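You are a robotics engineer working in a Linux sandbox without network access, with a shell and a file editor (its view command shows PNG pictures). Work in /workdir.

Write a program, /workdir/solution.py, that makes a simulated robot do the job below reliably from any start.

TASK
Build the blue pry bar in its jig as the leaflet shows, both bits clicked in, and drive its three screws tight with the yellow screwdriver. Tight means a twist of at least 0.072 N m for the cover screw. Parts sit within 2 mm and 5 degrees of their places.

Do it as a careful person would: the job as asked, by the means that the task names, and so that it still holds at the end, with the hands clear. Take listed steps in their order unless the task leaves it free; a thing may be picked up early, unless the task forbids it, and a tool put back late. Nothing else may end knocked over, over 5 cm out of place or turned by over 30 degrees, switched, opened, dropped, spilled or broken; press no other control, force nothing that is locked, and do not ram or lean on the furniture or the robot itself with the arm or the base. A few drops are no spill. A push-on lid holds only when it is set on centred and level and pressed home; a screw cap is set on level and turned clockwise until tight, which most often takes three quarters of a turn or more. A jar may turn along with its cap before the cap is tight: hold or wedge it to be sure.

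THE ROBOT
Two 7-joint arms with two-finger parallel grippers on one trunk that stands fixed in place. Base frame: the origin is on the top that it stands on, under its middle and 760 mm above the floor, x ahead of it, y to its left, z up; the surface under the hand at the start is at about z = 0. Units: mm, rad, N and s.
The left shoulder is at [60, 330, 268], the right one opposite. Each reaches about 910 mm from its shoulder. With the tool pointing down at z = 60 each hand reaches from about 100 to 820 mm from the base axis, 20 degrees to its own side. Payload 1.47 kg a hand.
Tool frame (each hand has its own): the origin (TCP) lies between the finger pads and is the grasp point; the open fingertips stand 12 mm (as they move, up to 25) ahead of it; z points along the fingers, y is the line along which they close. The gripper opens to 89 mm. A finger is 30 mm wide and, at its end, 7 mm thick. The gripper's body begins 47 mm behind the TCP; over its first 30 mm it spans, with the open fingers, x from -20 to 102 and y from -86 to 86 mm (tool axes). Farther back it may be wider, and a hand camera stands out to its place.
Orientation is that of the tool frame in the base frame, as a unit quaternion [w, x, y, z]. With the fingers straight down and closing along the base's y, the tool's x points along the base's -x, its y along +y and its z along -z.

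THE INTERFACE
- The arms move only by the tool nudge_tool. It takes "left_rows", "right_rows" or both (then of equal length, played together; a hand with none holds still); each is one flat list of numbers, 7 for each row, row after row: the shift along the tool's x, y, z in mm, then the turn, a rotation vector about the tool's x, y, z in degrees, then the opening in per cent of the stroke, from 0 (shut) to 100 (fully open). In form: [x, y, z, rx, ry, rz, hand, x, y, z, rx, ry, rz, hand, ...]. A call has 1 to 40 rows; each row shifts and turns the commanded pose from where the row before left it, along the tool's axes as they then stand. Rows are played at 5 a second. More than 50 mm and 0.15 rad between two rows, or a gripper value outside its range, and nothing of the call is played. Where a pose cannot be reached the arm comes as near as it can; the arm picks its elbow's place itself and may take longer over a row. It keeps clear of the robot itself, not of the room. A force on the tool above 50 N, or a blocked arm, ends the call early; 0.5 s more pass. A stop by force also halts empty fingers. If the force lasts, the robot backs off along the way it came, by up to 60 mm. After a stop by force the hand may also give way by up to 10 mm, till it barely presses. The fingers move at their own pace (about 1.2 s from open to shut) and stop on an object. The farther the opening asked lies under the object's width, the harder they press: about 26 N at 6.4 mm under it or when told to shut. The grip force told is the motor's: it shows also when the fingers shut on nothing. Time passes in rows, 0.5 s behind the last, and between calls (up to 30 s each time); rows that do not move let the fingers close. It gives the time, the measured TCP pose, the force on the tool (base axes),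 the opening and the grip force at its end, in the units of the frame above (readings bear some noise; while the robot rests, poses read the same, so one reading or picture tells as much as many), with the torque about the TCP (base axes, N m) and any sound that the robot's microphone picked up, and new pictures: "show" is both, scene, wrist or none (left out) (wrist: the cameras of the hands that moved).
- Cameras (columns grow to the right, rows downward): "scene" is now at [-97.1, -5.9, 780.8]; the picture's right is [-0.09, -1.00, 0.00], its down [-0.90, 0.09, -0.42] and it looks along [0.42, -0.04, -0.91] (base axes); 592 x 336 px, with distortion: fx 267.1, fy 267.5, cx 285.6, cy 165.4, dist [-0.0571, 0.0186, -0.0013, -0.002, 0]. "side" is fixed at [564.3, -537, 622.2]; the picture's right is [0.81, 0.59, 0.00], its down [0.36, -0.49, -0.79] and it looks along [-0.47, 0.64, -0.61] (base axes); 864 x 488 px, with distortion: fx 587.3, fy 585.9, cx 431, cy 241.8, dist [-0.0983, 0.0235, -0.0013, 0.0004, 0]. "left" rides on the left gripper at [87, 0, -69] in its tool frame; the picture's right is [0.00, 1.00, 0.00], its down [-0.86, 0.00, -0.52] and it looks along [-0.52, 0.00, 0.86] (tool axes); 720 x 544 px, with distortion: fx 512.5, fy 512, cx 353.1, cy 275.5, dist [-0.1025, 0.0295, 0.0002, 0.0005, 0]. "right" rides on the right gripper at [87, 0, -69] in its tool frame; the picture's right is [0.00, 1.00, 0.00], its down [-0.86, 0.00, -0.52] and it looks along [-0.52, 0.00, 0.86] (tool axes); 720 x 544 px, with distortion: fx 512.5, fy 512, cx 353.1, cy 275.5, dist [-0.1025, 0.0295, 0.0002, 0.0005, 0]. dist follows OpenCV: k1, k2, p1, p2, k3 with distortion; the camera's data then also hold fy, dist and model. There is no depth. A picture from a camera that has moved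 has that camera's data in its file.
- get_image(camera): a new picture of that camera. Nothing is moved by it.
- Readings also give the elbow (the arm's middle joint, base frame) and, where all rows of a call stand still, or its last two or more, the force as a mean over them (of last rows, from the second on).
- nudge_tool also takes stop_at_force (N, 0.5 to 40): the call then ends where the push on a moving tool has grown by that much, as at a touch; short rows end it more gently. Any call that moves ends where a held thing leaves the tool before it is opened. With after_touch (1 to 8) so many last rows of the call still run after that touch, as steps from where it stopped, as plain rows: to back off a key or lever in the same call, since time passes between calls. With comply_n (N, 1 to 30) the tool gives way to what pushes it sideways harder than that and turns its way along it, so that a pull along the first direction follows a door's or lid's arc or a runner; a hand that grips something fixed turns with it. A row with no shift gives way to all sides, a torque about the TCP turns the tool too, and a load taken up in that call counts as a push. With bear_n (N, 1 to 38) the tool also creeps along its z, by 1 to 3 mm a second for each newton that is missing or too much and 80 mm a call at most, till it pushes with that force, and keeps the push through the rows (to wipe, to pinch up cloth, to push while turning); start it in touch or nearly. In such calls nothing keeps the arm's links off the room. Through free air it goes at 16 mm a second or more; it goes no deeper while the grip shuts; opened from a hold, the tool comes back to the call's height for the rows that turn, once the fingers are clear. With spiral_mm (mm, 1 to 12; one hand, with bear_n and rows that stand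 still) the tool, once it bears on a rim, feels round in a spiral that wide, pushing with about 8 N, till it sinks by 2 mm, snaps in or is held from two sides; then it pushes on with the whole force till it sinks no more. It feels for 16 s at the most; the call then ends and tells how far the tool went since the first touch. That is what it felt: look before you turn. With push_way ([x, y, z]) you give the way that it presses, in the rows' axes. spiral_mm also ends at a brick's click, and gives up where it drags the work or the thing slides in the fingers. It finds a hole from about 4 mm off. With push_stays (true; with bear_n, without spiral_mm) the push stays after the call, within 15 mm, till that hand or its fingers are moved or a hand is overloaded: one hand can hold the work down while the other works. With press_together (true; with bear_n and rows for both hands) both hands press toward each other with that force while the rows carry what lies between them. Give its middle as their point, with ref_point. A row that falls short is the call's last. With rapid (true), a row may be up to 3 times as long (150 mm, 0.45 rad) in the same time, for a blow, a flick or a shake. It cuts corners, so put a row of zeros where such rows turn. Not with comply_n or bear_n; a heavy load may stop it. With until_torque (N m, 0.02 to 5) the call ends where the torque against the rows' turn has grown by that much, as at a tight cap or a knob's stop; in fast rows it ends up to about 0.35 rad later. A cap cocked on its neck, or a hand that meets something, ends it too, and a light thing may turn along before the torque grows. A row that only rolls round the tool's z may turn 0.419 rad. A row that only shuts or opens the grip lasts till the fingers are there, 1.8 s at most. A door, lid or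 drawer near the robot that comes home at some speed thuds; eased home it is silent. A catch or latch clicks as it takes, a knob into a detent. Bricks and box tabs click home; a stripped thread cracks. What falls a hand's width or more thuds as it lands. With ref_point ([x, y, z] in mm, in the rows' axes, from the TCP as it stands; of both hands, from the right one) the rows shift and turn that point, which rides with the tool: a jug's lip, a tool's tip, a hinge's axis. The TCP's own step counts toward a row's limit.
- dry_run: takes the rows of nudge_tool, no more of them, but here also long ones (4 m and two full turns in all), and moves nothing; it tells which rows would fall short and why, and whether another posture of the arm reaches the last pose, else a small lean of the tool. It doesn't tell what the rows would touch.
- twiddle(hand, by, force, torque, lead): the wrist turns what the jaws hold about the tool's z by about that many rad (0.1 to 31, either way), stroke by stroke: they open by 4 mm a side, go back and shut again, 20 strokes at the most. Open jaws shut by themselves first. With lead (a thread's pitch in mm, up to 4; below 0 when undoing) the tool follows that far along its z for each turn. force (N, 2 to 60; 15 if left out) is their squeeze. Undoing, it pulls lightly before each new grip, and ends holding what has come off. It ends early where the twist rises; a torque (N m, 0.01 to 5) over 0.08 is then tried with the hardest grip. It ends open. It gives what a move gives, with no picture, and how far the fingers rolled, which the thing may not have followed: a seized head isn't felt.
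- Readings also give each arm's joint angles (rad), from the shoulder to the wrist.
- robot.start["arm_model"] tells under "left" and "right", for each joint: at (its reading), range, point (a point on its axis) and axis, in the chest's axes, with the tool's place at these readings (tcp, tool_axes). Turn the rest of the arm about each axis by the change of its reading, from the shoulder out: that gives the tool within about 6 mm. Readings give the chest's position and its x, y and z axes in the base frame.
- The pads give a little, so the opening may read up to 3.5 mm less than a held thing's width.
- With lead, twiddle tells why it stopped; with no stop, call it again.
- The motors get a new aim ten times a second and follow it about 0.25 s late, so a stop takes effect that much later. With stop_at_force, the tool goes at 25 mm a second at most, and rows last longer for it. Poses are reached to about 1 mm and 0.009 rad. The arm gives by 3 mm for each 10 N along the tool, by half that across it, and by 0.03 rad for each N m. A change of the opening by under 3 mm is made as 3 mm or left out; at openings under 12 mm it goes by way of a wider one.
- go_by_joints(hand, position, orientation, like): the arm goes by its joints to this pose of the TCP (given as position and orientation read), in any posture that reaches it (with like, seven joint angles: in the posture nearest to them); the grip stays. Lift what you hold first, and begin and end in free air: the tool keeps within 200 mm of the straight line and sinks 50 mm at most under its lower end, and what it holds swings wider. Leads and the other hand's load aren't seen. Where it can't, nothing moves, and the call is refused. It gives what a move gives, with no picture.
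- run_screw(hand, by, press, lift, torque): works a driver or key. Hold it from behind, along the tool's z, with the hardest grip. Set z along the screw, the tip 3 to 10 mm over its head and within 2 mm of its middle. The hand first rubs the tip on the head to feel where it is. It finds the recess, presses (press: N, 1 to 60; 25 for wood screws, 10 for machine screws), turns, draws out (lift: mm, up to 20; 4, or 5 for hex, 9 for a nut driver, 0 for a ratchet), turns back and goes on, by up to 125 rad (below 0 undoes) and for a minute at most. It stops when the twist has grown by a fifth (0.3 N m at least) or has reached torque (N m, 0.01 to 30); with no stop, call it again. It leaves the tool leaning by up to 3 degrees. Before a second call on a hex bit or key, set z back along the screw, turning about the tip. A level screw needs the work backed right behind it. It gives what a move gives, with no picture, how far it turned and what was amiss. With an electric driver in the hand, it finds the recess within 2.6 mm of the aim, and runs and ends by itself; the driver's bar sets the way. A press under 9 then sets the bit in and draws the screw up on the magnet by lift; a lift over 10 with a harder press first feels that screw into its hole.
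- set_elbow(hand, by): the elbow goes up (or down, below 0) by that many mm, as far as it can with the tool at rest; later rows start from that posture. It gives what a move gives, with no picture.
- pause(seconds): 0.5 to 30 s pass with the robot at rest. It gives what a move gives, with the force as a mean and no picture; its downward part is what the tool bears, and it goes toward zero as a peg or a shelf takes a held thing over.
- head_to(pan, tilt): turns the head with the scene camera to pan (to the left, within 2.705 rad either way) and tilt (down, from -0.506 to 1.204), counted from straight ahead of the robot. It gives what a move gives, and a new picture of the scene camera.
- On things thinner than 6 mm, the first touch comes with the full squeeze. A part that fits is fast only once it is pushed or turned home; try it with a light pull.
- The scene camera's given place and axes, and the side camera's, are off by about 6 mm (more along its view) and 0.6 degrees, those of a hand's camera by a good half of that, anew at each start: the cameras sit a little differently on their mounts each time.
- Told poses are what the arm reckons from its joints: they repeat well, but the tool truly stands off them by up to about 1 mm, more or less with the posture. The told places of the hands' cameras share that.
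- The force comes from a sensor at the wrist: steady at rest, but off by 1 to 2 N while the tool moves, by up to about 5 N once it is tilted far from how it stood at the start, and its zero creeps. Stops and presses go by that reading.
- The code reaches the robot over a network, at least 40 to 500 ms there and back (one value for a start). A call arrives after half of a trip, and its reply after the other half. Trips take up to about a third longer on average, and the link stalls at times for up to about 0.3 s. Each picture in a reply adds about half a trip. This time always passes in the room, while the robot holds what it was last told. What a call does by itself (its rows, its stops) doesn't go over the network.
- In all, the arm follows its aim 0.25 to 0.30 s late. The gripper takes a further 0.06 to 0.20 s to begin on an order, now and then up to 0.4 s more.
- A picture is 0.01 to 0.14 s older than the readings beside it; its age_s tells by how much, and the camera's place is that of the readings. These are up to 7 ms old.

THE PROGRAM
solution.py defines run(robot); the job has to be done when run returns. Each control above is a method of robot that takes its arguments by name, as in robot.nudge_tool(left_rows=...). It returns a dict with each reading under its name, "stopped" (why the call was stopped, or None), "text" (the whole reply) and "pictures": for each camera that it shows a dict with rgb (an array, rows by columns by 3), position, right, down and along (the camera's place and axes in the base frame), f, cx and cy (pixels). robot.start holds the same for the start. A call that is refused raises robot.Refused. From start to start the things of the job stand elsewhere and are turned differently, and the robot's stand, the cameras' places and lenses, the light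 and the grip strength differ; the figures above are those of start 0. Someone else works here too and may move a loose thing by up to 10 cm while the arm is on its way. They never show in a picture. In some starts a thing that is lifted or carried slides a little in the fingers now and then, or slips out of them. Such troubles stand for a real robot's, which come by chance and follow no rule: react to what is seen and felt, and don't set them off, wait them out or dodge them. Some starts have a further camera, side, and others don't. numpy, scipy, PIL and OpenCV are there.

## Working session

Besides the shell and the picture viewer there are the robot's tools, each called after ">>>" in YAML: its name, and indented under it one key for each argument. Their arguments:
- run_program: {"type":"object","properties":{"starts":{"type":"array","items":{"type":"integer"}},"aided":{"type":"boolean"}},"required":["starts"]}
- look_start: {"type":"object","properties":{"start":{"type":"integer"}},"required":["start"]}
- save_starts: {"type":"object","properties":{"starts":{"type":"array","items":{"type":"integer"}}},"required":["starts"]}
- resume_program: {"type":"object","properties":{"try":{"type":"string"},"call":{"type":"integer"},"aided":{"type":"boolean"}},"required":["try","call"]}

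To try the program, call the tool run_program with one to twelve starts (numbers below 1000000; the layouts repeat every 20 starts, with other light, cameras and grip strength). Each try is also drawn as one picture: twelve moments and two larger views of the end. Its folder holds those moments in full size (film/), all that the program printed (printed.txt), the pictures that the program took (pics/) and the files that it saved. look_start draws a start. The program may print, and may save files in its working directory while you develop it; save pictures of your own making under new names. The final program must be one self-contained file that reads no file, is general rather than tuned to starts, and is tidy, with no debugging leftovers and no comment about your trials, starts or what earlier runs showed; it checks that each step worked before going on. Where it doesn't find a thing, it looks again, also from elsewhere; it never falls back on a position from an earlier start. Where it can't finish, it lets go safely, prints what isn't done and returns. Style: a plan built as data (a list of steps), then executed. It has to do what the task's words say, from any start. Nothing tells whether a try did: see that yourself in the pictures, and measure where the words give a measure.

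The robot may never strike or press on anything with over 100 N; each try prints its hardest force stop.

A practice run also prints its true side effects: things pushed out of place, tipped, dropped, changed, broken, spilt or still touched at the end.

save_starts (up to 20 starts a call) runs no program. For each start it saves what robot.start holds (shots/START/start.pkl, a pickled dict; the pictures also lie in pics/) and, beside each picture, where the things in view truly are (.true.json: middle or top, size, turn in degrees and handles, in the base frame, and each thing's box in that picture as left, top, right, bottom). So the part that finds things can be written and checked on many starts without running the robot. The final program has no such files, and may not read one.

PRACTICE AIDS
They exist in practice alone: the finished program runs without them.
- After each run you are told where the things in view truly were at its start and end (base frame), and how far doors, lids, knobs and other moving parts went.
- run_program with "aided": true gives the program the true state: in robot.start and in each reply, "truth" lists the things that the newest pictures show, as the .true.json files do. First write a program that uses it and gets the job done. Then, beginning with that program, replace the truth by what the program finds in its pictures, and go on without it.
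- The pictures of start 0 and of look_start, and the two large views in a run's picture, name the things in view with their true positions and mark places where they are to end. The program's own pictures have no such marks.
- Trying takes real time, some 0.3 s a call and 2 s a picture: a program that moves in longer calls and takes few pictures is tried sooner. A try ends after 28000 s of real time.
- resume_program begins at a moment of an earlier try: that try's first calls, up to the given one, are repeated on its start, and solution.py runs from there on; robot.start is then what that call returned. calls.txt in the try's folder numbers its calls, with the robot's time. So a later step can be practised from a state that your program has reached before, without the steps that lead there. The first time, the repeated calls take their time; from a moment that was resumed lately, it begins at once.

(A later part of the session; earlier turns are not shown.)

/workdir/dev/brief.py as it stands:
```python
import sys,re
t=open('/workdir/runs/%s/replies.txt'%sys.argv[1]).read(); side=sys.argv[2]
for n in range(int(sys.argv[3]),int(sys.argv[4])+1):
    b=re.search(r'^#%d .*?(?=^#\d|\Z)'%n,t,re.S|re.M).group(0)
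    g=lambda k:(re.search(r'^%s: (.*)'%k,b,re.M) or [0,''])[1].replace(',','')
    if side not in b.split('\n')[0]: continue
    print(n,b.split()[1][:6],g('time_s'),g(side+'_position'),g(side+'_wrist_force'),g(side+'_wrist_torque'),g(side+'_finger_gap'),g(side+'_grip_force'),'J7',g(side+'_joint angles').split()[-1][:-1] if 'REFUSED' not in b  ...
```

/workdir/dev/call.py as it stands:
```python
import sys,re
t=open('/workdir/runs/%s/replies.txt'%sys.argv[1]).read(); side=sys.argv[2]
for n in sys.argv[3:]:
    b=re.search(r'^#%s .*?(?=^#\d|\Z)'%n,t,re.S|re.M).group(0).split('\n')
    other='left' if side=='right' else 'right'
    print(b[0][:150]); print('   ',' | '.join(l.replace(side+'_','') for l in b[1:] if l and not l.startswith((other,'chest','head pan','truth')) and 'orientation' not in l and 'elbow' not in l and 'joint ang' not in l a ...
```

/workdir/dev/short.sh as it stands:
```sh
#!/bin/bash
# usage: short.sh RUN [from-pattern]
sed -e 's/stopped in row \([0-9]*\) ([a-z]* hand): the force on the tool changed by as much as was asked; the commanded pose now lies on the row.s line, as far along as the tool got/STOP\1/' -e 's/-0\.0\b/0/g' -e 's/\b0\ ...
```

View /workdir/runs/028_start82/film.png

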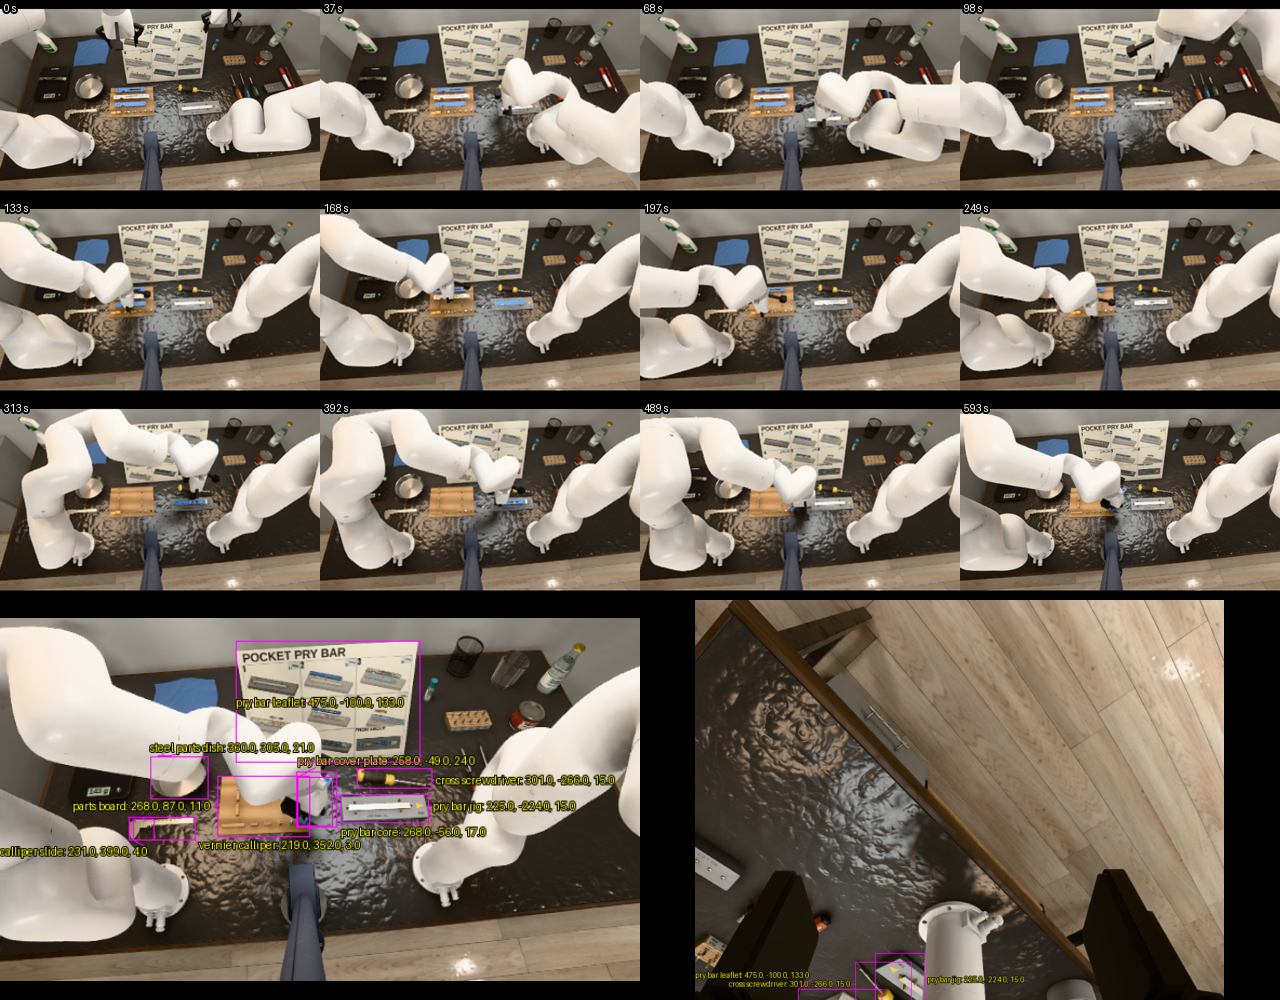

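```bash
cd /workdir; dev/short.sh 028_start61 "step 4" 150 | head -24; python3 dev/brief.py 028_start61 right 72 80; python3 dev/call.py 028_start61 right 77 | cut -c1-900; dev/short.sh 028_start84 "shift \[" 150 | head -16; python3 dev/brief.py 028_start84 left 46 53;  dev/short.sh 028_start93 "step 12" 150 | head -20
```

```text
#57 == step 4 ('red bit',) cpu 18
#57 red bit survey 0.94 [203.8 83.7 33.8|0 -0.1 -89.5] 0.51 [296.5 72.2 6.1|0 0 91.8] 0.38 [233.6 -496.7 5.9|0 -0.1 -14.2] 0.35 [294.4 67.4 18.1|0 0 -
#57   hand right 90.50 31.16
#58   first 0.73 [203.9 91.4 22.6|0 0 -90.6] 0.42 [204.1 92.2 22.3|-0.1 0 90.7]
#59   second 0.77 [202.7 89.9 18.0|0 0 -90.6]
#59   rests [202.8 90.4 19.1|0.1 0 -90.3]
#62   gripped 0.93 7.20 [0.3, -0.2, 0]
#65   held 1.08 [0.6 0 0|0 0 0] 7.20
#65   jig 0.72 [234.6 -200.0 -0.2|0 0 -90.1]
#66   hover off [-0.6 0.1 -0.5|0.1 0 -0.3]
#67   short 0.07 [0.1, 0.2, 0.2] None [0.4 0.9 -0.4|0.1 0 -0.3]
#71   jig 0.81 [234.7 -200.1 -0.3|-0.3 0 -90.1]
#71   placed 0.75 [-1.3 0.2 0.6|-0.1 -0.1 0.1] [-1.3 0.4 0.6|-0.1 -0.1 0.1]
#71 == step 5 ('red bit',) cpu 23
#72   jig 0.87 [234.7 -200.2 -0.3|-0.1 0 -90.0]
#72   offset -0.73
#76   regrip 7.20 [0.4 0.5 -0.1|0 0 0]
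#77 TROUBLE the right hand stopped short: stopped in row 3 (right hand): the force on the tool passed its limit at 50 N (the readings are from after t
#84 jig 1.27 [234.6 -200.4 -0.5|-1.3 -0.3 -90.0] 0.91 [234.3 -199.4 0.6|2.3 1.2 89.9]
#85   jig 0.74 [235.2 -199.8 -0.4|0 -0.1 -90.1]
#85   offset -0.45
#89 HEARD heard: snap
#89   press [-0.2, -0.8, 2.7] [0.2 -0.6 5.1|0 -0.3 0.2] STOP13 True
#90 == step 6 ('green bit',) cpu 25
72 nudge_ 164.1 [235.0 -218.6 94.9] [0.7 -0.2 0.3] [0.03 0.13 0.01] 88.8 0.0 J7 -1.011
73 nudge_ 165.6 [235.1 -194.1 65.0] [0.2 0.0 0.4] [0.02 0.04 0.01] 16.8 0.2 J7 -0.949
74 nudge_ 168.1 [235.6 -193.8 57.1] [-0.1 0.1 0.3] [-0.02 0.03 0.01] 16.8 0.1 J7 -0.949
75 nudge_ 169.1 [235.8 -193.6 57.1] [-0.5 -0.6 3.0] [-0.03 0.05 0.0] 16.8 0.0 J7 -0.949
76 nudge_ 174.9 [235.5 -193.4 56.9] [-2.6 0.1 4.2] [0.0 0.11 0.02] 7.2 10.2 J7 -0.949
77 nudge_ 176.1 [235.3 -193.8 56.9] [-1.5 -0.9 3.0] [0.07 0.08 0.03] 7.2 10.1 J7 -0.949
78 nudge_ 177.5 [235.6 -193.6 57.1] [0.3 0.1 0.9] [0.03 0.07 0.0] 15.7 0.0 J7 -0.949
79 nudge_ 179.2 [235.4 -193.6 87.1] [0.3 0.2 0.0] [-0.04 0.08 0.02] 15.7 0.1 J7 -0.949
80 nudge_ 180.7 [235.8 -194.2 199.7] [0.2 -0.1 -0.1] [0.01 0.05 0.02] 88.8 0.1 J7 -0.951
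#77 nudge_tool {'right_rows': '3 rows, last [0.0, 0.0, 0.0, 0.0, 0.0, 0.0, 0.0]'}
    time_s: 176.1 | position: [235.3, -193.8, 56.9] | wrist_force: [-1.5, -0.9, 3.0] | wrist_torque: [0.07, 0.08, 0.03] | finger_gap: 7.2 | grip_force: 10.1 | right joints allow a turn about the tool's z of: [2.618, -2.967] | stops so far: 1, the hardest at 50 N | stopped in row 3 (right hand): the force on the tool passed its limit at 50 N (the readings are from after the stop); the commanded pose is now the measured one
#38 shift [48.0, 0, 0]
#44 slide left [-92.0 0 24.5|180.0 0 0] 31.26
#45   jig 0.93 [184.8 -249.8 -0.3|0 0 -90.0]
#50   slid 8.65 [-9.4, 2.1, -1.2] 67.90 None
#54   jig 0.93 [216.2 -250.3 -0.2|0 0 -95.4]
#54 TROUBLE the jig met something
#61 jig 1.01 [215.9 -250.7 -0.4|-0.5 -0.2 -95.6] 0.97 [215.9 -250.7 -0.4|-0.5 -0.2 -95.6]
#61 shift [20.0, 0, 0]
#61 slide left [0 0 24.5|180.0 0 0] 30.88
#62   jig 0.95 [215.8 -250.0 -0.5|0 0 -95.7]
#67   slid 5.83 [-6.0, -0.8, -4.3] 66.10 None
#71   jig 0.96 [230.1 -250.3 -0.2|0 0 -95.8]
#71 == step 2 ('back plate',) cpu 11
#71 back plate survey 1.89 [181.6 38.5 15.4|0.1 0 -87.8] 1.04 [182.1 33.3 17.5|-0.1 0 92.2] 0.79 [265.0 35.7 17.5|0.1 0.4 92.2] 0.65 [184.6 21.0 43.0|
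#71   hand left -87.82 50.96
#72   first 0.96 [181.3 39.2 15.1|-0.1 0.3 -87.7] 0.46 [182.0 33.1 16.5|-0.2 0.1 92.4]
46 nudge_ 140.6 [184.7 -157.7 49.5] [-0.4 0.4 0.1] [-0.05 -0.07 0.01] 80.0 0.0 J7 -0.126
47 nudge_ 144.3 [184.2 -158.0 25.0] [-0.4 0.5 -0.2] [-0.07 -0.06 0.02] 80.0 0.1 J7 -0.124
48 nudge_ 146.8 [184.9 -157.8 25.3] [2.0 -0.7 0.6] [-0.14 0.15 -0.3] 66.1 21.4 J7 -0.117
49 nudge_ 148.2 [184.0 -157.7 25.4] [0.7 -2.9 -3.8] [0.05 0.01 -0.01] 66.1 22.2 J7 -0.11
50 nudge_ 153.4 [224.0 -157.3 24.9] [-9.4 2.1 -1.2] [0.03 -0.25 -0.67] 67.9 21.7 J7 -0.237
51 nudge_ 154.7 [224.8 -157.0 24.9] [-7.6 -0.5 -6.0] [-0.03 -0.15 -1.08] 67.9 21.7 J7 -0.237
52 nudge_ 156.8 [224.8 -157.1 25.0] [-1.0 0.2 -0.3] [-0.03 -0.15 0.02] 80.3 0.0 J7 -0.232
53 nudge_ 158.7 [232.4 -157.8 54.1] [-0.5 0.1 -0.3] [-0.01 -0.07 0.01] 80.3 0.0 J7 -0.23
#152 == step 12 ('front screw',) cpu 49
#152 front screw survey 1.00 [199.9 65.3 9.0|0 0 0] 0.54 [372.7 -8.7 0|0 0 0] 0.47 [348.3 -411.7 0|0 0 0] 0.45 [372.7 247.3 0|0 0 0]
#152   hand right 0.00 23.31
#153   first 0.87 [196.7 61.1 0|0 0 0] 0.17 [139.9 67.9 0|0 0 0]
#154   second 0.82 [200.4 64.0 10.1|0 0 -180.0]
#157   gripped 0.89 8.80 [0, -0.5, 0.8]
#159 TROUBLE the right hand stopped short: stopped in row 4 (right hand): the held thing left the tool; the commanded pose is now the measured one
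#166 jig 1.08 [233.8 -150.0 -1.1|-1.0 -0.3 -90.2] 0.78 [233.8 -150.2 -1.6|-1.0 -0.4 -90.2]
#166 front screw survey 1.07 [200.8 64.1 9.0|0 0 0] 0.52 [354.3 138.7 0|0 0 0] 0.48 [159.2 -39.7 0|0 0 0] 0.39 [373.4 -3.6 0|0 0 0]
#166   hand right 90.00 22.68
#167   first 0.42 [195.9 51.5 0|0 0 0] 0.19 [257.0 4.0 0|0 0 0]
#168   second 0.43 [200.9 59.8 19.8|0 0 -90.0]
#171   gripped -0.06 8.80 [0.2, 0.4, 0.9]
#174   held 0.71 [0.7 -0.1 0|0 0 0] 8.80
#174   jig 0.75 [234.6 -150.2 -0.6|0 0 -90.0]
#175   hover off [0.5 0.1 -0.1|0.1 0.1 0]
#176   short 6.04 [0.1, 0.3, 1.3] STOP6 [0.1 0.7 -6.5|0 0 0]
#177   held 0.74 [-1.4 0 0|0 0 0] 8.80
#177   jig 0.75 [234.5 -150.3 -0.4|0 0 -90.0]
#178   hover off [-0.1 0.5 0.3|0.2 0.1 0]
```

```bash
cd /workdir; ls; ls dev; wc -l dev/m_*.py
```

```text
dev
pics
runs
shots
solution.py
start0
an1.py
ba0.py
ba1.py
ba_drv.py
ba_jig.pkl
ba_tray.pkl
base0.py
brief.py
build.sh
cal1.pkl
cal1.py
cal2.py
call.py
edit.py
lay.py
layouts.pkl
logwrap.py
m_find.py
m_head.py
m_job.py
m_job_draft.py
m_job_v1.py
m_motion.py
m_shapes.py
m_vision.py
mont.py
motion0.py
mounts.pkl
resume.sh
short.sh
t_find.py
t_heads.py
t_room.py
t_sight.py
tools.py
vis0.py
x_collect.py
x_drag.py
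x_drive.py
x_hand.py
x_reach.py
x_reach2.py
x_slide.py
   191 dev/m_find.py
    75 dev/m_head.py
   711 dev/m_job.py
   240 dev/m_job_draft.py
   589 dev/m_job_v1.py
   189 dev/m_motion.py
   243 dev/m_shapes.py
   182 dev/m_vision.py
  2420 total
```

```bash
cd /workdir; cat dev/m_job.py | head -520
```

```text
# ---------------------------------------------------------------- the job

class Part:
    """How a part is handled.

    seat: its pose in the bar's frame; onto: the parts that it is lined up with; hold: where along it and how high
    the fingertips go; width: what they grip; drop: how far over its seat it is let go; lead: how far over its seat
    it may first touch; rests: the heights at which a small part lies on the bench, on the board or in its holder.
    """

    def __init__(self, kind, seat, onto, hold, width, drop, lead, rests=()):
        self.kind, self.shape, self.seat, self.onto = kind, SHAPES[kind], seat, onto
        self.hold, self.width, self.drop, self.lead, self.rests = hold, width, drop, lead, rests

    def grasp(self, yaw):
        return pose((self.hold[0], 0, self.hold[1] + finger_reach(self.width)), pointing_down(yaw))


PARTS = {
    'back plate': Part('back plate', flat(0, 0, 0), (), (0, -3), 22, 0., 7.5),
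    'core': Part('core', flat(0, 0, 4), ('back plate',), (8, -2), 22, 2., 11.3),
    'red bit': Part('red bit', flat(POCKETS[0], 0, 13), ('core',), (-3, -3.8), 7.3, .8, 1.5, (3.2, 11.2, 19.2)),
    'green bit': Part('green bit', flat(POCKETS[1], 0, 13, 180), ('core',), (-3, -3.8), 7.3, .8, 1.5, (3.2, 11.2, 19.2)),
    'cover plate': Part('cover plate', flat(0, 0, 10), ('back plate', 'core'), (0, -2.3), 22, 2.3, 5.3),
    'clip': Part('clip', flat(PINS[0], 0, 13), ('cover plate', 'core', 'back plate'), (14, .8), 11.6, 0., 2.6, (0, 8, 16)),
    'rear screw': Part('screw', flat(SCREW_HOLES[0], 0, 5), ('cover plate', 'clip'), (0, 9.5), 8.8, 1.5, 9.5),
    'middle screw': Part('screw', flat(SCREW_HOLES[1], 0, 5), ('cover plate', 'core'), (0, 9.5), 8.8, 1., 8),
    'front screw': Part('screw', flat(SCREW_HOLES[2], 0, 5), ('cover plate', 'core'), (0, 9.5), 8.8, 1., 8),
}
BAR = pose((-13.4, 0, 22))
CLICK_DEPTH, BIT_AIM = 4.6, -.25
PECKS = [(0, 0), (0, 0), (1.1, 0), (-1.1, 0), (0, 1), (0, -1), (2.2, 0), (-2.2, 0)]
BENCH = (60, 420, -520, 380)
STATIONS = [(-45, 325), (45, 330), (128, 450)]
LEVELS = {'jig': [0], 'screwdriver': [15.5], 'screw': [16, 25]}
CARRY, TRAVEL, HIGH = 82., 105., 390.
DRIVER_GRASPS = {'left': pose((84, 0, 14), pointing_down(0)), 'right': pose((32, 0, 0), rot('y', 90) @ rot('z', 180))}
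DRIVER_WIDTHS = {'left': 29.1, 'right': 33.2}
HANDOVER = pose((240, 20, 150), pointing_down(80, -45)) @ inv(DRIVER_GRASPS['left'])
TWIST = .12


def at_height(T, z):
    return raised(T, z - T[2, 3])


def levelled(T):
    return flat(*T[:3, 3], bearing(T[:3, 0]))


def around(T, reach):
    return (T[0, 3] - reach, T[0, 3] + reach, T[1, 3] - reach, T[1, 3] + reach)


def apart(A, B):
    return float(norm((A - B)[:2, 3]))


def from_jig(jig, points):
    """How far these points lie from the jig's foot, seen from above."""
    return norm((abs(carry(inv(jig), points)[..., :2]) - (110, 33)).clip(0))


def need(condition, trouble):
    if not condition:
        raise Trouble(trouble)


class Job:
    def __init__(self, robot):
        self.left, self.right = Hand(robot, 'left'), Hand(robot, 'right')
        self.robot, self.hand = robot, None
        self.surveyed, self.surveys, self.emptied = [], 0, {}
        self.jig, self.built, self.slid = None, {}, np.zeros(3)
        self.tried, self.missed, self.driver_home = [], [], None

    # ---- hands

    def free_hands(self):
        return [hand for hand in (self.left, self.right) if not hand.load]

    def swing_by(self, hand, stations):
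        """Rises and swings round the shoulder; each station is a bearing toward the hand's own side and a radius."""
        if hand.aim[2, 3] < HIGH - 90:
            hand.go(at_height(hand.aim, HIGH - 60))
        for way, radius in stations:
            T = flat(*hand.shoulder[:2], HIGH, way * hand.side) @ pose((radius, 0, 0), FLIP)
            hand.swing_to(T)

    def park(self, hand):
        if hand is self.hand:
            self.hand = None
        if not hand.parked:
            way = hand.side * bearing(hand.aim[:3, 3] - hand.shoulder)
            self.swing_by(hand, [s for s in STATIONS if s[0] > way - 30])
            hand.parked = True

    def fetch(self, hand):
        """Brings the hand high over the bench, elbow up."""
        self.swing_by(hand, STATIONS[hand.parked::-1])
        hand.parked = False

    def use(self, hand):
        """Parks the other hand and brings this one over the bench."""
        if hand is not self.hand:
            self.park(self.left if hand is self.right else self.right)
            self.fetch(hand)
            self.hand = hand
        if hand.tint is None:
            self.survey()

    def travel(self, T, height=TRAVEL):
        """Poses that lead to T over everything on the bench."""
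        aim = self.hand.aim
        return at_height(aim, max(aim[2, 3], height)), at_height(T, max(T[2, 3], height)), T

    def beside(self, T, by):
        """T shifted along the line of its fingers, to the side where the arm has more room."""
        return max((T @ pose((0, y, 0)) for y in (-by, by)), key=self.hand.room)

    # ---- looking

    def survey(self):
        """Pictures of the whole bench, from other places each time; a hand's first ones also calibrate its camera."""
        hand = self.hand
        x, y = [(290, -35), (290, -35), (260, 10), (305, -5), (270, -55)][self.surveys % 5]
        self.surveys += 1
        hand.opening = STROKE
        places = [pose((x, y + dy * hand.side, 320), pointing_down(180, 25)) for dy in (210, 30, -150)]
        if hand.aim[2, 3] < 200:
            hand.go(at_height(hand.aim, 200))
        hand.swing_to(places[0])
        views = [hand.look(T) for T in places]
        if hand.tint is None:
            mount, share = calibrate(views)
            dbg('calibrated', hand.name, share, inv(MOUNT) @ mount)
            need(share > .4, f'the {hand.name} camera does not show its fingers')
            hand.mount, hand.tint = mount, tint_of(views)
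            for view in views:
                view.camera, view.tint = view.tool @ hand.mount, hand.tint
        if hand.leaflet == np.inf:
            self.left.leaflet = self.right.leaflet = find_leaflet(views)
            dbg('leaflet', hand.leaflet)
        self.surveyed, self.emptied = views, {}

    def overview(self):
        if not self.surveyed:
            self.use(self.hand if self.hand in self.free_hands() else self.free_hands()[-1])
        if not self.surveyed:
            self.survey()
        return self.surveyed

    def assembly(self, without=None):
        """The jig with all that is in it, as one shape."""
        shape = Shape()
        shape.spots = SHAPES['jig'].spots
        shape.add(SHAPES['jig'], np.eye(4))
        for name, T in self.built.items():
            if name != without:
                shape.add(PARTS[name].shape, T)
            if name in ('core', 'cover plate'):
                shape.spots = [(colour, carry(T, spots)) for colour, spots in SHAPES[name].spots] + shape.spots[-1:]
        return shape

    def sighted(self, kind, views, area=BENCH):
        """Where a loose thing of this kind may be, as (score, pose); what several pictures show comes first."""
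        levels = LEVELS.get(kind, [6, 18, 34])
        area = (area[0], min(area[1], self.right.leaflet - 5), *area[2:])
        if kind == 'screw':
            found = [find_heads(view, area, levels) for view in views]
        else:
            shape = self.assembly() if kind == 'jig' else SHAPES[kind]
            found = [find_shape(view, shape, area, levels) for view in views]
        placed = [T for name, seat in self.built.items() if PARTS[name].kind == kind
                  for T in (self.jig @ seat, self.emptied.get(name, self.jig @ seat))]
        ranked = [(score + sum(max([s * np.exp(-(norm((U - T)[:3, 3]) / 7) ** 2) for s, U in others], default=0)
                               for others in found), T)
                  for score, T in sum(found, []) if all(apart(T, P) > 14 for P in placed)]
        return distinct(sorted(((score / 2, T) for score, T in ranked), key=lambda f: -f[0]), 6, 14)

    def find_jig(self):
        views = self.overview()
        found = self.sighted('jig', views)
        if self.jig is not None:
            found = sorted(found + [settle(view, self.assembly(), self.jig) for view in views], key=lambda f: -f[0])
        dbg('jig', *sum(found[:2], ()))
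        need(found and found[0][0] > .5, 'the jig is not in sight')
        self.jig = at_height(levelled(found[0][1]), 0)

    def see_jig(self, views, others=()):
        """Measures the jig again near its last place."""
        whole = self.assembly()
        T = views[-1].search(whole, self.jig, offsets((5, .7), (5, .7), None, None, None, (2, .5)), 2, others)[0]
        T, share = refine(views, whole, at_height(levelled(T), 0), (3, 3, 1.5, .2, .2, 2), others)
        dbg('  jig', share, T)
        need(share > .35, 'the jig is not where it was')
        self.jig = T

    # ---- making room

    def seat(self, name):
        """Where the part is to go, by the parts that it is lined up with."""
        part = PARTS[name]
        seats = [self.built[n] @ inv(PARTS[n].seat) @ part.seat for n in part.onto] or [BAR @ part.seat]
        return self.jig @ flat(*np.mean(seats, 0)[:2, 3], (BAR @ part.seat)[2, 3], bearing(np.mean(seats, 0)[:3, 0]))

    def ways(self, name, T, jig):
        """Each way to take the part at T and set it in: (mm to spare, hand, its pose, the grasp in its frame)."""
        part = PARTS[name]
        sources = [flat(*T[:3, 3], yaw) for yaw in (0, 90, 180, 270)] if part.kind == 'screw' else [levelled(T)]
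        return [(hand.room(S @ grasp, jig @ BAR @ part.seat @ grasp), hand, S, grasp)
                for hand in self.free_hands() for S in sources for grasp in map(part.grasp, (0, 180))]

    def obstacles(self, with_driver):
        """Points on the bench that the jig must keep away from, and by how much."""
        views = self.overview()
        things = [(p, 8) for p in find_board(views, BENCH)]
        things += [(T[:3, 3], 22) for score, T in self.sighted('screw', views) if score > .6]
        things += [((self.right.leaflet, y, 0), 25) for y in range(BENCH[2], BENCH[3], 10)]
        if with_driver:
            for _, T in self.sighted('screwdriver', views)[:1]:
                things += [(carry(T, (x, 0, 0)), 22 if x < 65 else 34 if x < 105 else 9) for x in range(0, 205, 10)]
        points, margins = map(np.array, zip(*things))
        clear = from_jig(self.jig, points) > 0
        return points[clear], margins[clear]

    def free_shift(self, spare, obstacles):
        """The shortest slide of the jig that leaves the arms some room and brings it no nearer to anything."""
        points, margins = obstacles
        least = np.minimum(margins, from_jig(self.jig, points) - 2)
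        for shift in sorted(offsets((120, 4), (120, 4), None, None, None, None)[:, :3], key=norm):
            if spare(pose(shift) @ self.jig, 5) and all((from_jig(pose(t * shift) @ self.jig, points) >= least).all()
                                                        for t in (1, .75, .5, .25)):
                return shift

    def make_room(self, name=None, T=None):
        """Slides the jig, if need be, to where the screws and this part can be brought over their seats."""
        at_source = name and max(hand.room(S @ grasp) for _, hand, S, grasp in self.ways(name, T, self.jig))

        def spare(jig, margin):
            holes = carry(jig @ BAR, [(x, 0, 0) for x in SCREW_HOLES])
            nearest = min(norm((holes - centre)[:, :2]).min() - radius for centre, radius in
                          ((self.right.shoulder, 165), (self.left.shoulder, 220), (np.zeros(3), 135)))
            return nearest > margin and (not name or max(w[0] for w in self.ways(name, T, jig)) > min(margin / 2, at_source - 1))

        if spare(self.jig, 0):
            return
        obstacles = self.obstacles(not self.right.load)
        shift = self.free_shift(spare, obstacles)
        dbg('shift', shift)
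        if shift is None and not self.right.load:
            self.take_driver()
            obstacles = self.obstacles(False)
            shift = self.free_shift(spare, obstacles)
            dbg('shift', shift)
        need(shift is not None, 'there is no room to work at the jig')
        self.slide_jig(shift, obstacles[0])

    def slide_jig(self, shift, points):
        """Grips the jig across its foot and slides it along the bench."""
        def merit(way):
            hand, x, lean, grasp = way
            ends = [T @ grasp for T in (self.jig, pose(shift) @ self.jig)]
            beside = np.vstack([carry(T, [(dx, y, 18) for dx in (-12, 12) for y in (-48, 48)]) for T in ends])
            clear = norm(beside[:, None, :2] - points[:, :2]).min()
            return min(hand.room(*ends), 20) + min(clear, 25) - .04 * abs(x) - .2 * lean + 3 * (hand is self.hand)

        hand, _, _, grasp = max(((hand, x, lean, pose((x, 0, 5 + .26 * lean), pointing_down(yaw, lean)) @ pose((0, 0, -finger_reach(66))))
                                 for hand in self.free_hands() for x in (-92, -50, 0, 50, 92)
                                 for lean in (0, 20) for yaw in (0, 180)), key=merit)
        self.use(hand)
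        dbg('slide', hand.name, grasp, hand.room(self.jig @ grasp))
        hand.opening = STROKE
        self.see_jig([hand.look(*self.travel(raised(self.jig @ grasp, 70)))])
        goal = levelled(self.jig) @ grasp
        hand.opening = 80
        hand.go(raised(goal, 25))
        need(hand.feel(goal, 5, 2) < 3, 'a finger met something beside the jig')
        hand.grip(0)
        need(abs(hand.gap - 65) < 4, 'the fingers missed the jig')
        start = hand.at
        hand.go(raised(hand.aim, 3.5), step=1.8)
        short = hand.feel(pose(shift) @ hand.aim, 20, 2.5)
        dbg('  slid', short, hand.force, hand.gap, hand.reply['stopped'])
        hand.go(at_height(hand.aim, start[2, 3] + .5), step=1.8)
        moved_by = (hand.at - start)[:3, 3] * (1, 1, 0)
        self.jig, self.slid = pose(moved_by) @ self.jig, self.slid + moved_by
        hand.grip(80)
        hand.go(raised(hand.aim, 25), step=8)
        hand.opening = STROKE
        self.see_jig([hand.look(raised(hand.aim, 45))])
        need(short < 6, 'the jig met something')

    def slide_jig_back(self):
        if norm(self.slid) > 35:
            self.slide_jig(-self.slid, self.obstacles(not self.right.load)[0])

    # ---- parts

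    def choose(self, name, T):
        """The way to handle the part that has room, sees the bar, clears the jig and has not failed yet."""
        def merit(way):
            room, hand, S, grasp = way
            inward = -(PARTS[name].seat @ grasp)[0, 0] * PARTS[name].seat[0, 3] / 10
            tips = carry(S @ grasp, [(x, y, 25) for x in (-15, 15) for y in (-17, 17)])
            failed = sum(n == name and h is hand and angle(R[:3, 0], (S @ grasp)[:3, 0]) < 30 for n, h, R in self.tried)
            twist = abs(hand.twist(self.seat(name) @ grasp))
            return (min(room, 25) + 8 * (hand is self.hand) + inward + 2 * min(from_jig(self.jig, tips).min(), 6)
                    - twist / 20 - 9 * failed)

        _, hand, S, grasp = max(self.ways(name, T, self.jig), key=merit)
        self.use(hand)
        return S, grasp

    def locate(self, name):
        """Finds the part and looks at it closely from two sides; gives its pose and the grasp in its frame."""
        part = PARTS[name]
        round_ = part.kind == 'screw'
        found = self.sighted(part.kind, self.overview())
        dbg(name, 'survey', *sum(found[:4], ()))
        need(found, f'the {name} is not in sight')
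        T = max(found, key=lambda f: f[0] * .5 ** sum(kind == part.kind and apart(U, f[1]) < 12 for kind, U in self.missed))[1]
        self.missed.append((part.kind, T))
        for _ in range(3):
            self.make_room(name, T)
            aimed, grasp = self.choose(name, T)
            hand = self.hand
            dbg('  hand', hand.name, heading((aimed @ grasp)[:3, :3]), hand.room(aimed @ grasp, self.seat(name) @ grasp))
            hand.opening = STROKE
            over = at_height(aimed @ grasp @ pose((10 if part.width > 20 else -30, 0, 0)), TRAVEL)
            first = hand.look(*self.travel(self.beside(over, 40)))
            found = self.sighted(part.kind, [first], around(T, 110 if part.width > 20 else 60))
            dbg('  first', *sum(found[:2], ()))
            need(found and found[0][0] > .3, f'the {name} is not where it was')
            T = max(found, key=lambda f: f[0] * (1.5 if round_ and apart(f[1], aimed) < 16 else 1))[1]
            T = pose(T[:3, 3], aimed[:3, :3]) if round_ else T
            if apart(T, aimed) < 20 and angle(T[:3, 0], aimed[:3, 0]) < 20:
                break
        self.tried.append((name, hand, T @ grasp))
        hand.opening = part.width + 20
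        second = hand.look(raised(levelled(T) @ grasp, 35))
        sight = unit(first.camera[:3, 3] - T[:3, 3])
        shape, sigma = (SHAPES['head'], (3, 3, 3, .01, .01, .01)) if round_ else (part.shape, (3, 3, 3, 1, 3 if part.width > 20 else .01, 3))
        T, share = max((refine([first, second], shape, pose(sight * d) @ T, sigma) for d in steps(20, 2)), key=lambda t: t[1])
        dbg('  second', share, T)
        need(share > .35, f'the {name} is not where it was')
        self.missed.pop()
        rest = min(part.rests, key=lambda z: abs(z - T[2, 3]), default=np.inf)
        if abs(rest - T[2, 3]) < 3.2:
            sight = second.camera[:3, 3] - T[:3, 3]
            T = refine([first, second], shape, pose(sight * (rest - T[2, 3]) / sight[2]) @ T, (3, 3, .25, *sigma[3:]))[0]
            dbg('  rests', T)
        return (levelled(T) if angle(T[:3, 2], UP) < 2.5 else T), grasp

    def pick_up(self, name, T, goal, width, margin):
        """Comes down over the thing at T, grips it and lifts it a little."""
        hand = self.hand
        hand.opening = width + margin
        hand.go(raised(goal, 16))
        short = hand.feel(goal, 4)
        need(short < 3.5, f'a finger met something at the {name}')
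        held = inv(hand.at) @ T
        hand.grip(0)
        dbg('  gripped', short, hand.gap, hand.force)
        need(abs(hand.gap - width) < 2.2, f'the fingers missed the {name}')
        held[1, 3] = 0
        hand.load, hand.held, hand.source = name, held, T
        hand.go(raised(hand.aim, 15), step=5)

    def see_held(self, view):
        """Measures how the part sits in the fingers."""
        hand, part = self.hand, PARTS[self.hand.load]
        need(abs(hand.gap - part.width) < 2.2, f'the {hand.load} has left the fingers')
        if 'bit' in part.kind:
            shift, share = band_shift(view, part.kind.split()[0], view.tool @ hand.held)
            T = view.tool @ hand.held @ pose((shift, 0, 0))
        else:
            sigma = (3, .5, .5, .5, 1, 1) if part.width > 20 else (3, .5, .3, .5, .5, .01 if part.kind == 'screw' else 1)
            T = view.search(part.shape, view.tool @ hand.held, offsets((8, .3), (.6, .3), None, None, None, None), 1)[0]
            T, share = refine([view], part.shape, T, sigma, reaches=(3, 2, 2))
        dbg('  held', share, inv(hand.held) @ inv(view.tool) @ T, hand.gap)
        need(share > (.15 if 'bit' in part.kind else .3), f'the {hand.load} has turned in the fingers')
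        hand.held = inv(view.tool) @ T

    def set_in(self, name):
        """Lowers the part into its seat; where it meets a rim, looks again and tries a little to the side."""
        part, hand = PARTS[name], self.hand
        drift = np.zeros(3)
        hand.go(*self.travel(raised(self.seat(name) @ inv(hand.held), 30), CARRY), step=30)
        for x, y in PECKS:
            view = hand.look(raised(self.seat(name) @ inv(hand.held), part.lead + 16))
            self.see_held(view)
            self.see_jig([view], [(part.shape, view.tool @ hand.held)])
            goal = pose(-drift) @ self.seat(name) @ pose((x + BIT_AIM * ('bit' in name), y, 0)) @ inv(hand.held)
            hand.go(raised(goal, part.lead + 3))
            dbg('  hover off', inv(raised(goal, part.lead + 3)) @ hand.at)
            short = hand.feel(raised(goal, part.drop - .5), 3.5)
            dbg('  short', short, hand.force, hand.reply['stopped'], inv(goal) @ hand.at)
            if short < 1.9:
                hand.let_go(8)
                hand.go(raised(hand.aim, 20), step=7)
                return
            drift = (hand.at - goal)[:3, 3] * (.8, .8, 0)
            early = (hand.at - goal)[2, 3] - part.lead
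            if part.kind == 'screw' and abs(early) < 2:
                hand.held = hand.held @ pose((0, 0, -early))
        raise Trouble(f'the {name} does not go into its seat')

    def grasp_at(self, name, T):
        """The part's grasp at T that has room and needs the least turn from where the hand is."""
        hand = self.hand
        return max((T @ PARTS[name].grasp(yaw) for yaw in (0, 180)), key=lambda G: hand.room(G) - angle(G[:3, 0], hand.aim[:3, 0]))

    def over(self, name):
        """A pose from which the hand's camera sees the part's seat well."""
        return at_height(self.grasp_at(name, self.seat(name)) @ pose((0 if PARTS[name].width > 20 else -25, 0, 0)), TRAVEL - 10)

    def check(self, name):
        """Looks from two sides whether the part sits where it should, and notes its place."""
        part, hand, over = PARTS[name], self.hand, self.over(name)
        hand.opening = STROKE
        views = [hand.look(*self.travel(self.beside(over, 45), CARRY)), hand.look(over)]
        self.built[name] = inv(self.jig) @ self.seat(name)
        try:
            self.see_jig(views)
            rest = [(self.assembly(name), self.jig)]
            sigma = (1.5, 1.5, 2, .01, .01, .01) if part.kind == 'screw' else (1.5, 1.5, 2, 1, 1, 2)
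            T, share = max((refine(views, part.shape, raised(self.jig @ self.built[name], dz), sigma, rest) for dz in (0, 2, 4)),
                           key=lambda t: t[1])
            off = inv(self.seat(name)) @ T
            dbg('  placed', share, off, inv(self.jig @ BAR @ part.seat) @ T)
            need(share > .3 and norm(off[:2, 3]) < 1.9 and abs(off[2, 3]) < (3.5 if part.width < 10 else 1.8)
                 and norm(turn_of(off[:3, :3])) < 5, f'the {name} is not in its seat')
        finally:
            del self.built[name]
        self.built[name] = flat(*(inv(self.jig) @ T)[:2, 3], (BAR @ part.seat)[2, 3], bearing((inv(self.jig) @ T)[:3, 0]))

    def fit(self, name):
        part = PARTS[name]
        T, grasp = self.locate(name)
        goal = T @ grasp
        if name == 'back plate' and abs(T[2, 3] - 16) > 1.5:
            goal = raised(goal, 2.7)
        self.pick_up(name, T, goal, part.width, 10)
        self.emptied[name] = T
        self.set_in(name)
        self.check(name)

    def bit_offset(self, name):
        """How far the bit lies toward its tip from the middle of its pocket, by its band and the pocket's dots."""
        self.hand.opening = STROKE
        view = self.hand.look(*self.travel(self.over(name), CARRY))
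        self.see_jig([view])
        colour, seat = name.split()[0], self.seat(name)
        return (colour_middle(view, colour, seat @ pose((-3.05, 0, 3.2)), 6, (-1, 0, 1))
                - colour_middle(view, colour, seat @ pose((0, 0, -3)), 4.5, (-8.3, -7.6, -6.9, 6.9, 7.6, 8.3)))

    def shift_bit(self, name, by):
        """Takes the bit where it lies on its pocket and sets it down so much nearer its tip."""
        part, hand, seat = PARTS[name], self.hand, self.seat(name)
        goal = raised(self.grasp_at(name, seat), part.drop)
        hand.opening = part.width + 10
        hand.go(raised(goal, 25), raised(goal, 8))
        need(hand.touch(raised(goal, -1), 3.5) < 3.5, f'a finger met something at the {name}')
        hand.grip(0)
        dbg('  regrip', hand.gap, inv(goal) @ hand.at)
        start = hand.at
        if hand.gap > 3:
            hand.land(pose(by * seat[:3, 0]) @ hand.at, np.zeros(3), .3)
        dbg('  shifted', by, hand.gap, (hand.at - start)[:3, 3] @ seat[:3, :3])
        hand.let_go(8)
        hand.go(raised(hand.aim, 20), step=7)

    def press_bit(self, name):
        """Presses on the bit with the shut fingertips; says whether it clicked."""
        hand = self.hand
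        top = self.seat(name) @ pose((-2, 0, 3.2 + finger_reach(0)))
        goal = pose(top[:3, 3], self.grasp_at(name, top)[:3, :3])
        hand.opening = 0
        hand.go(raised(goal, 25))
        hand.grip(0)
        hand.go(raised(goal, 4))
        for force in (15, 26):
            hand.feel(raised(goal, -CLICK_DEPTH - 2 - .4 * force), force)
            clicked = 'snap' in hand.reply['text']
            dbg('  press', hand.force, inv(goal) @ hand.at, hand.reply['stopped'], clicked)
            if clicked:
                break
        hand.go(raised(goal, 25), step=8)
        return clicked

    def click(self, name):
        """Centres the bit on its pocket and presses it home."""
        for _ in range(4):
            off = self.bit_offset(name) - BIT_AIM
            dbg('  offset', off)
            if abs(off) < .55:
                break
            self.shift_bit(name, -off)
        if not self.press_bit(name):
            self.shift_bit(name, -1.2)
            need(self.press_bit(name), f'the {name} does not click in')
        self.built[name] = inv(self.jig) @ raised(self.seat(name), -CLICK_DEPTH)

    # ---- the screwdriver

    def lift_driver(self):
        hand, shape, grasp = self.left, SHAPES['screwdriver'], DRIVER_GRASPS['left']
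        found = self.sighted('screwdriver', self.overview())
        dbg('driver', *sum(found[:2], ()))
        need(found and found[0][0] > .2, 'the screwdriver is not in sight')
        self.use(hand)
        T = at_height(levelled(found[0][1]), 16)
        hand.opening = STROKE
        first = hand.look(*self.travel(self.beside(at_height(T @ grasp @ pose((-30, 0, 0)), 150), 30)))
        found = self.sighted('screwdriver', [first], around(T, 250))
        dbg('  first', *sum(found[:2], ()))
        need(found and found[0][0] > .2, 'the screwdriver is not where it was')
```

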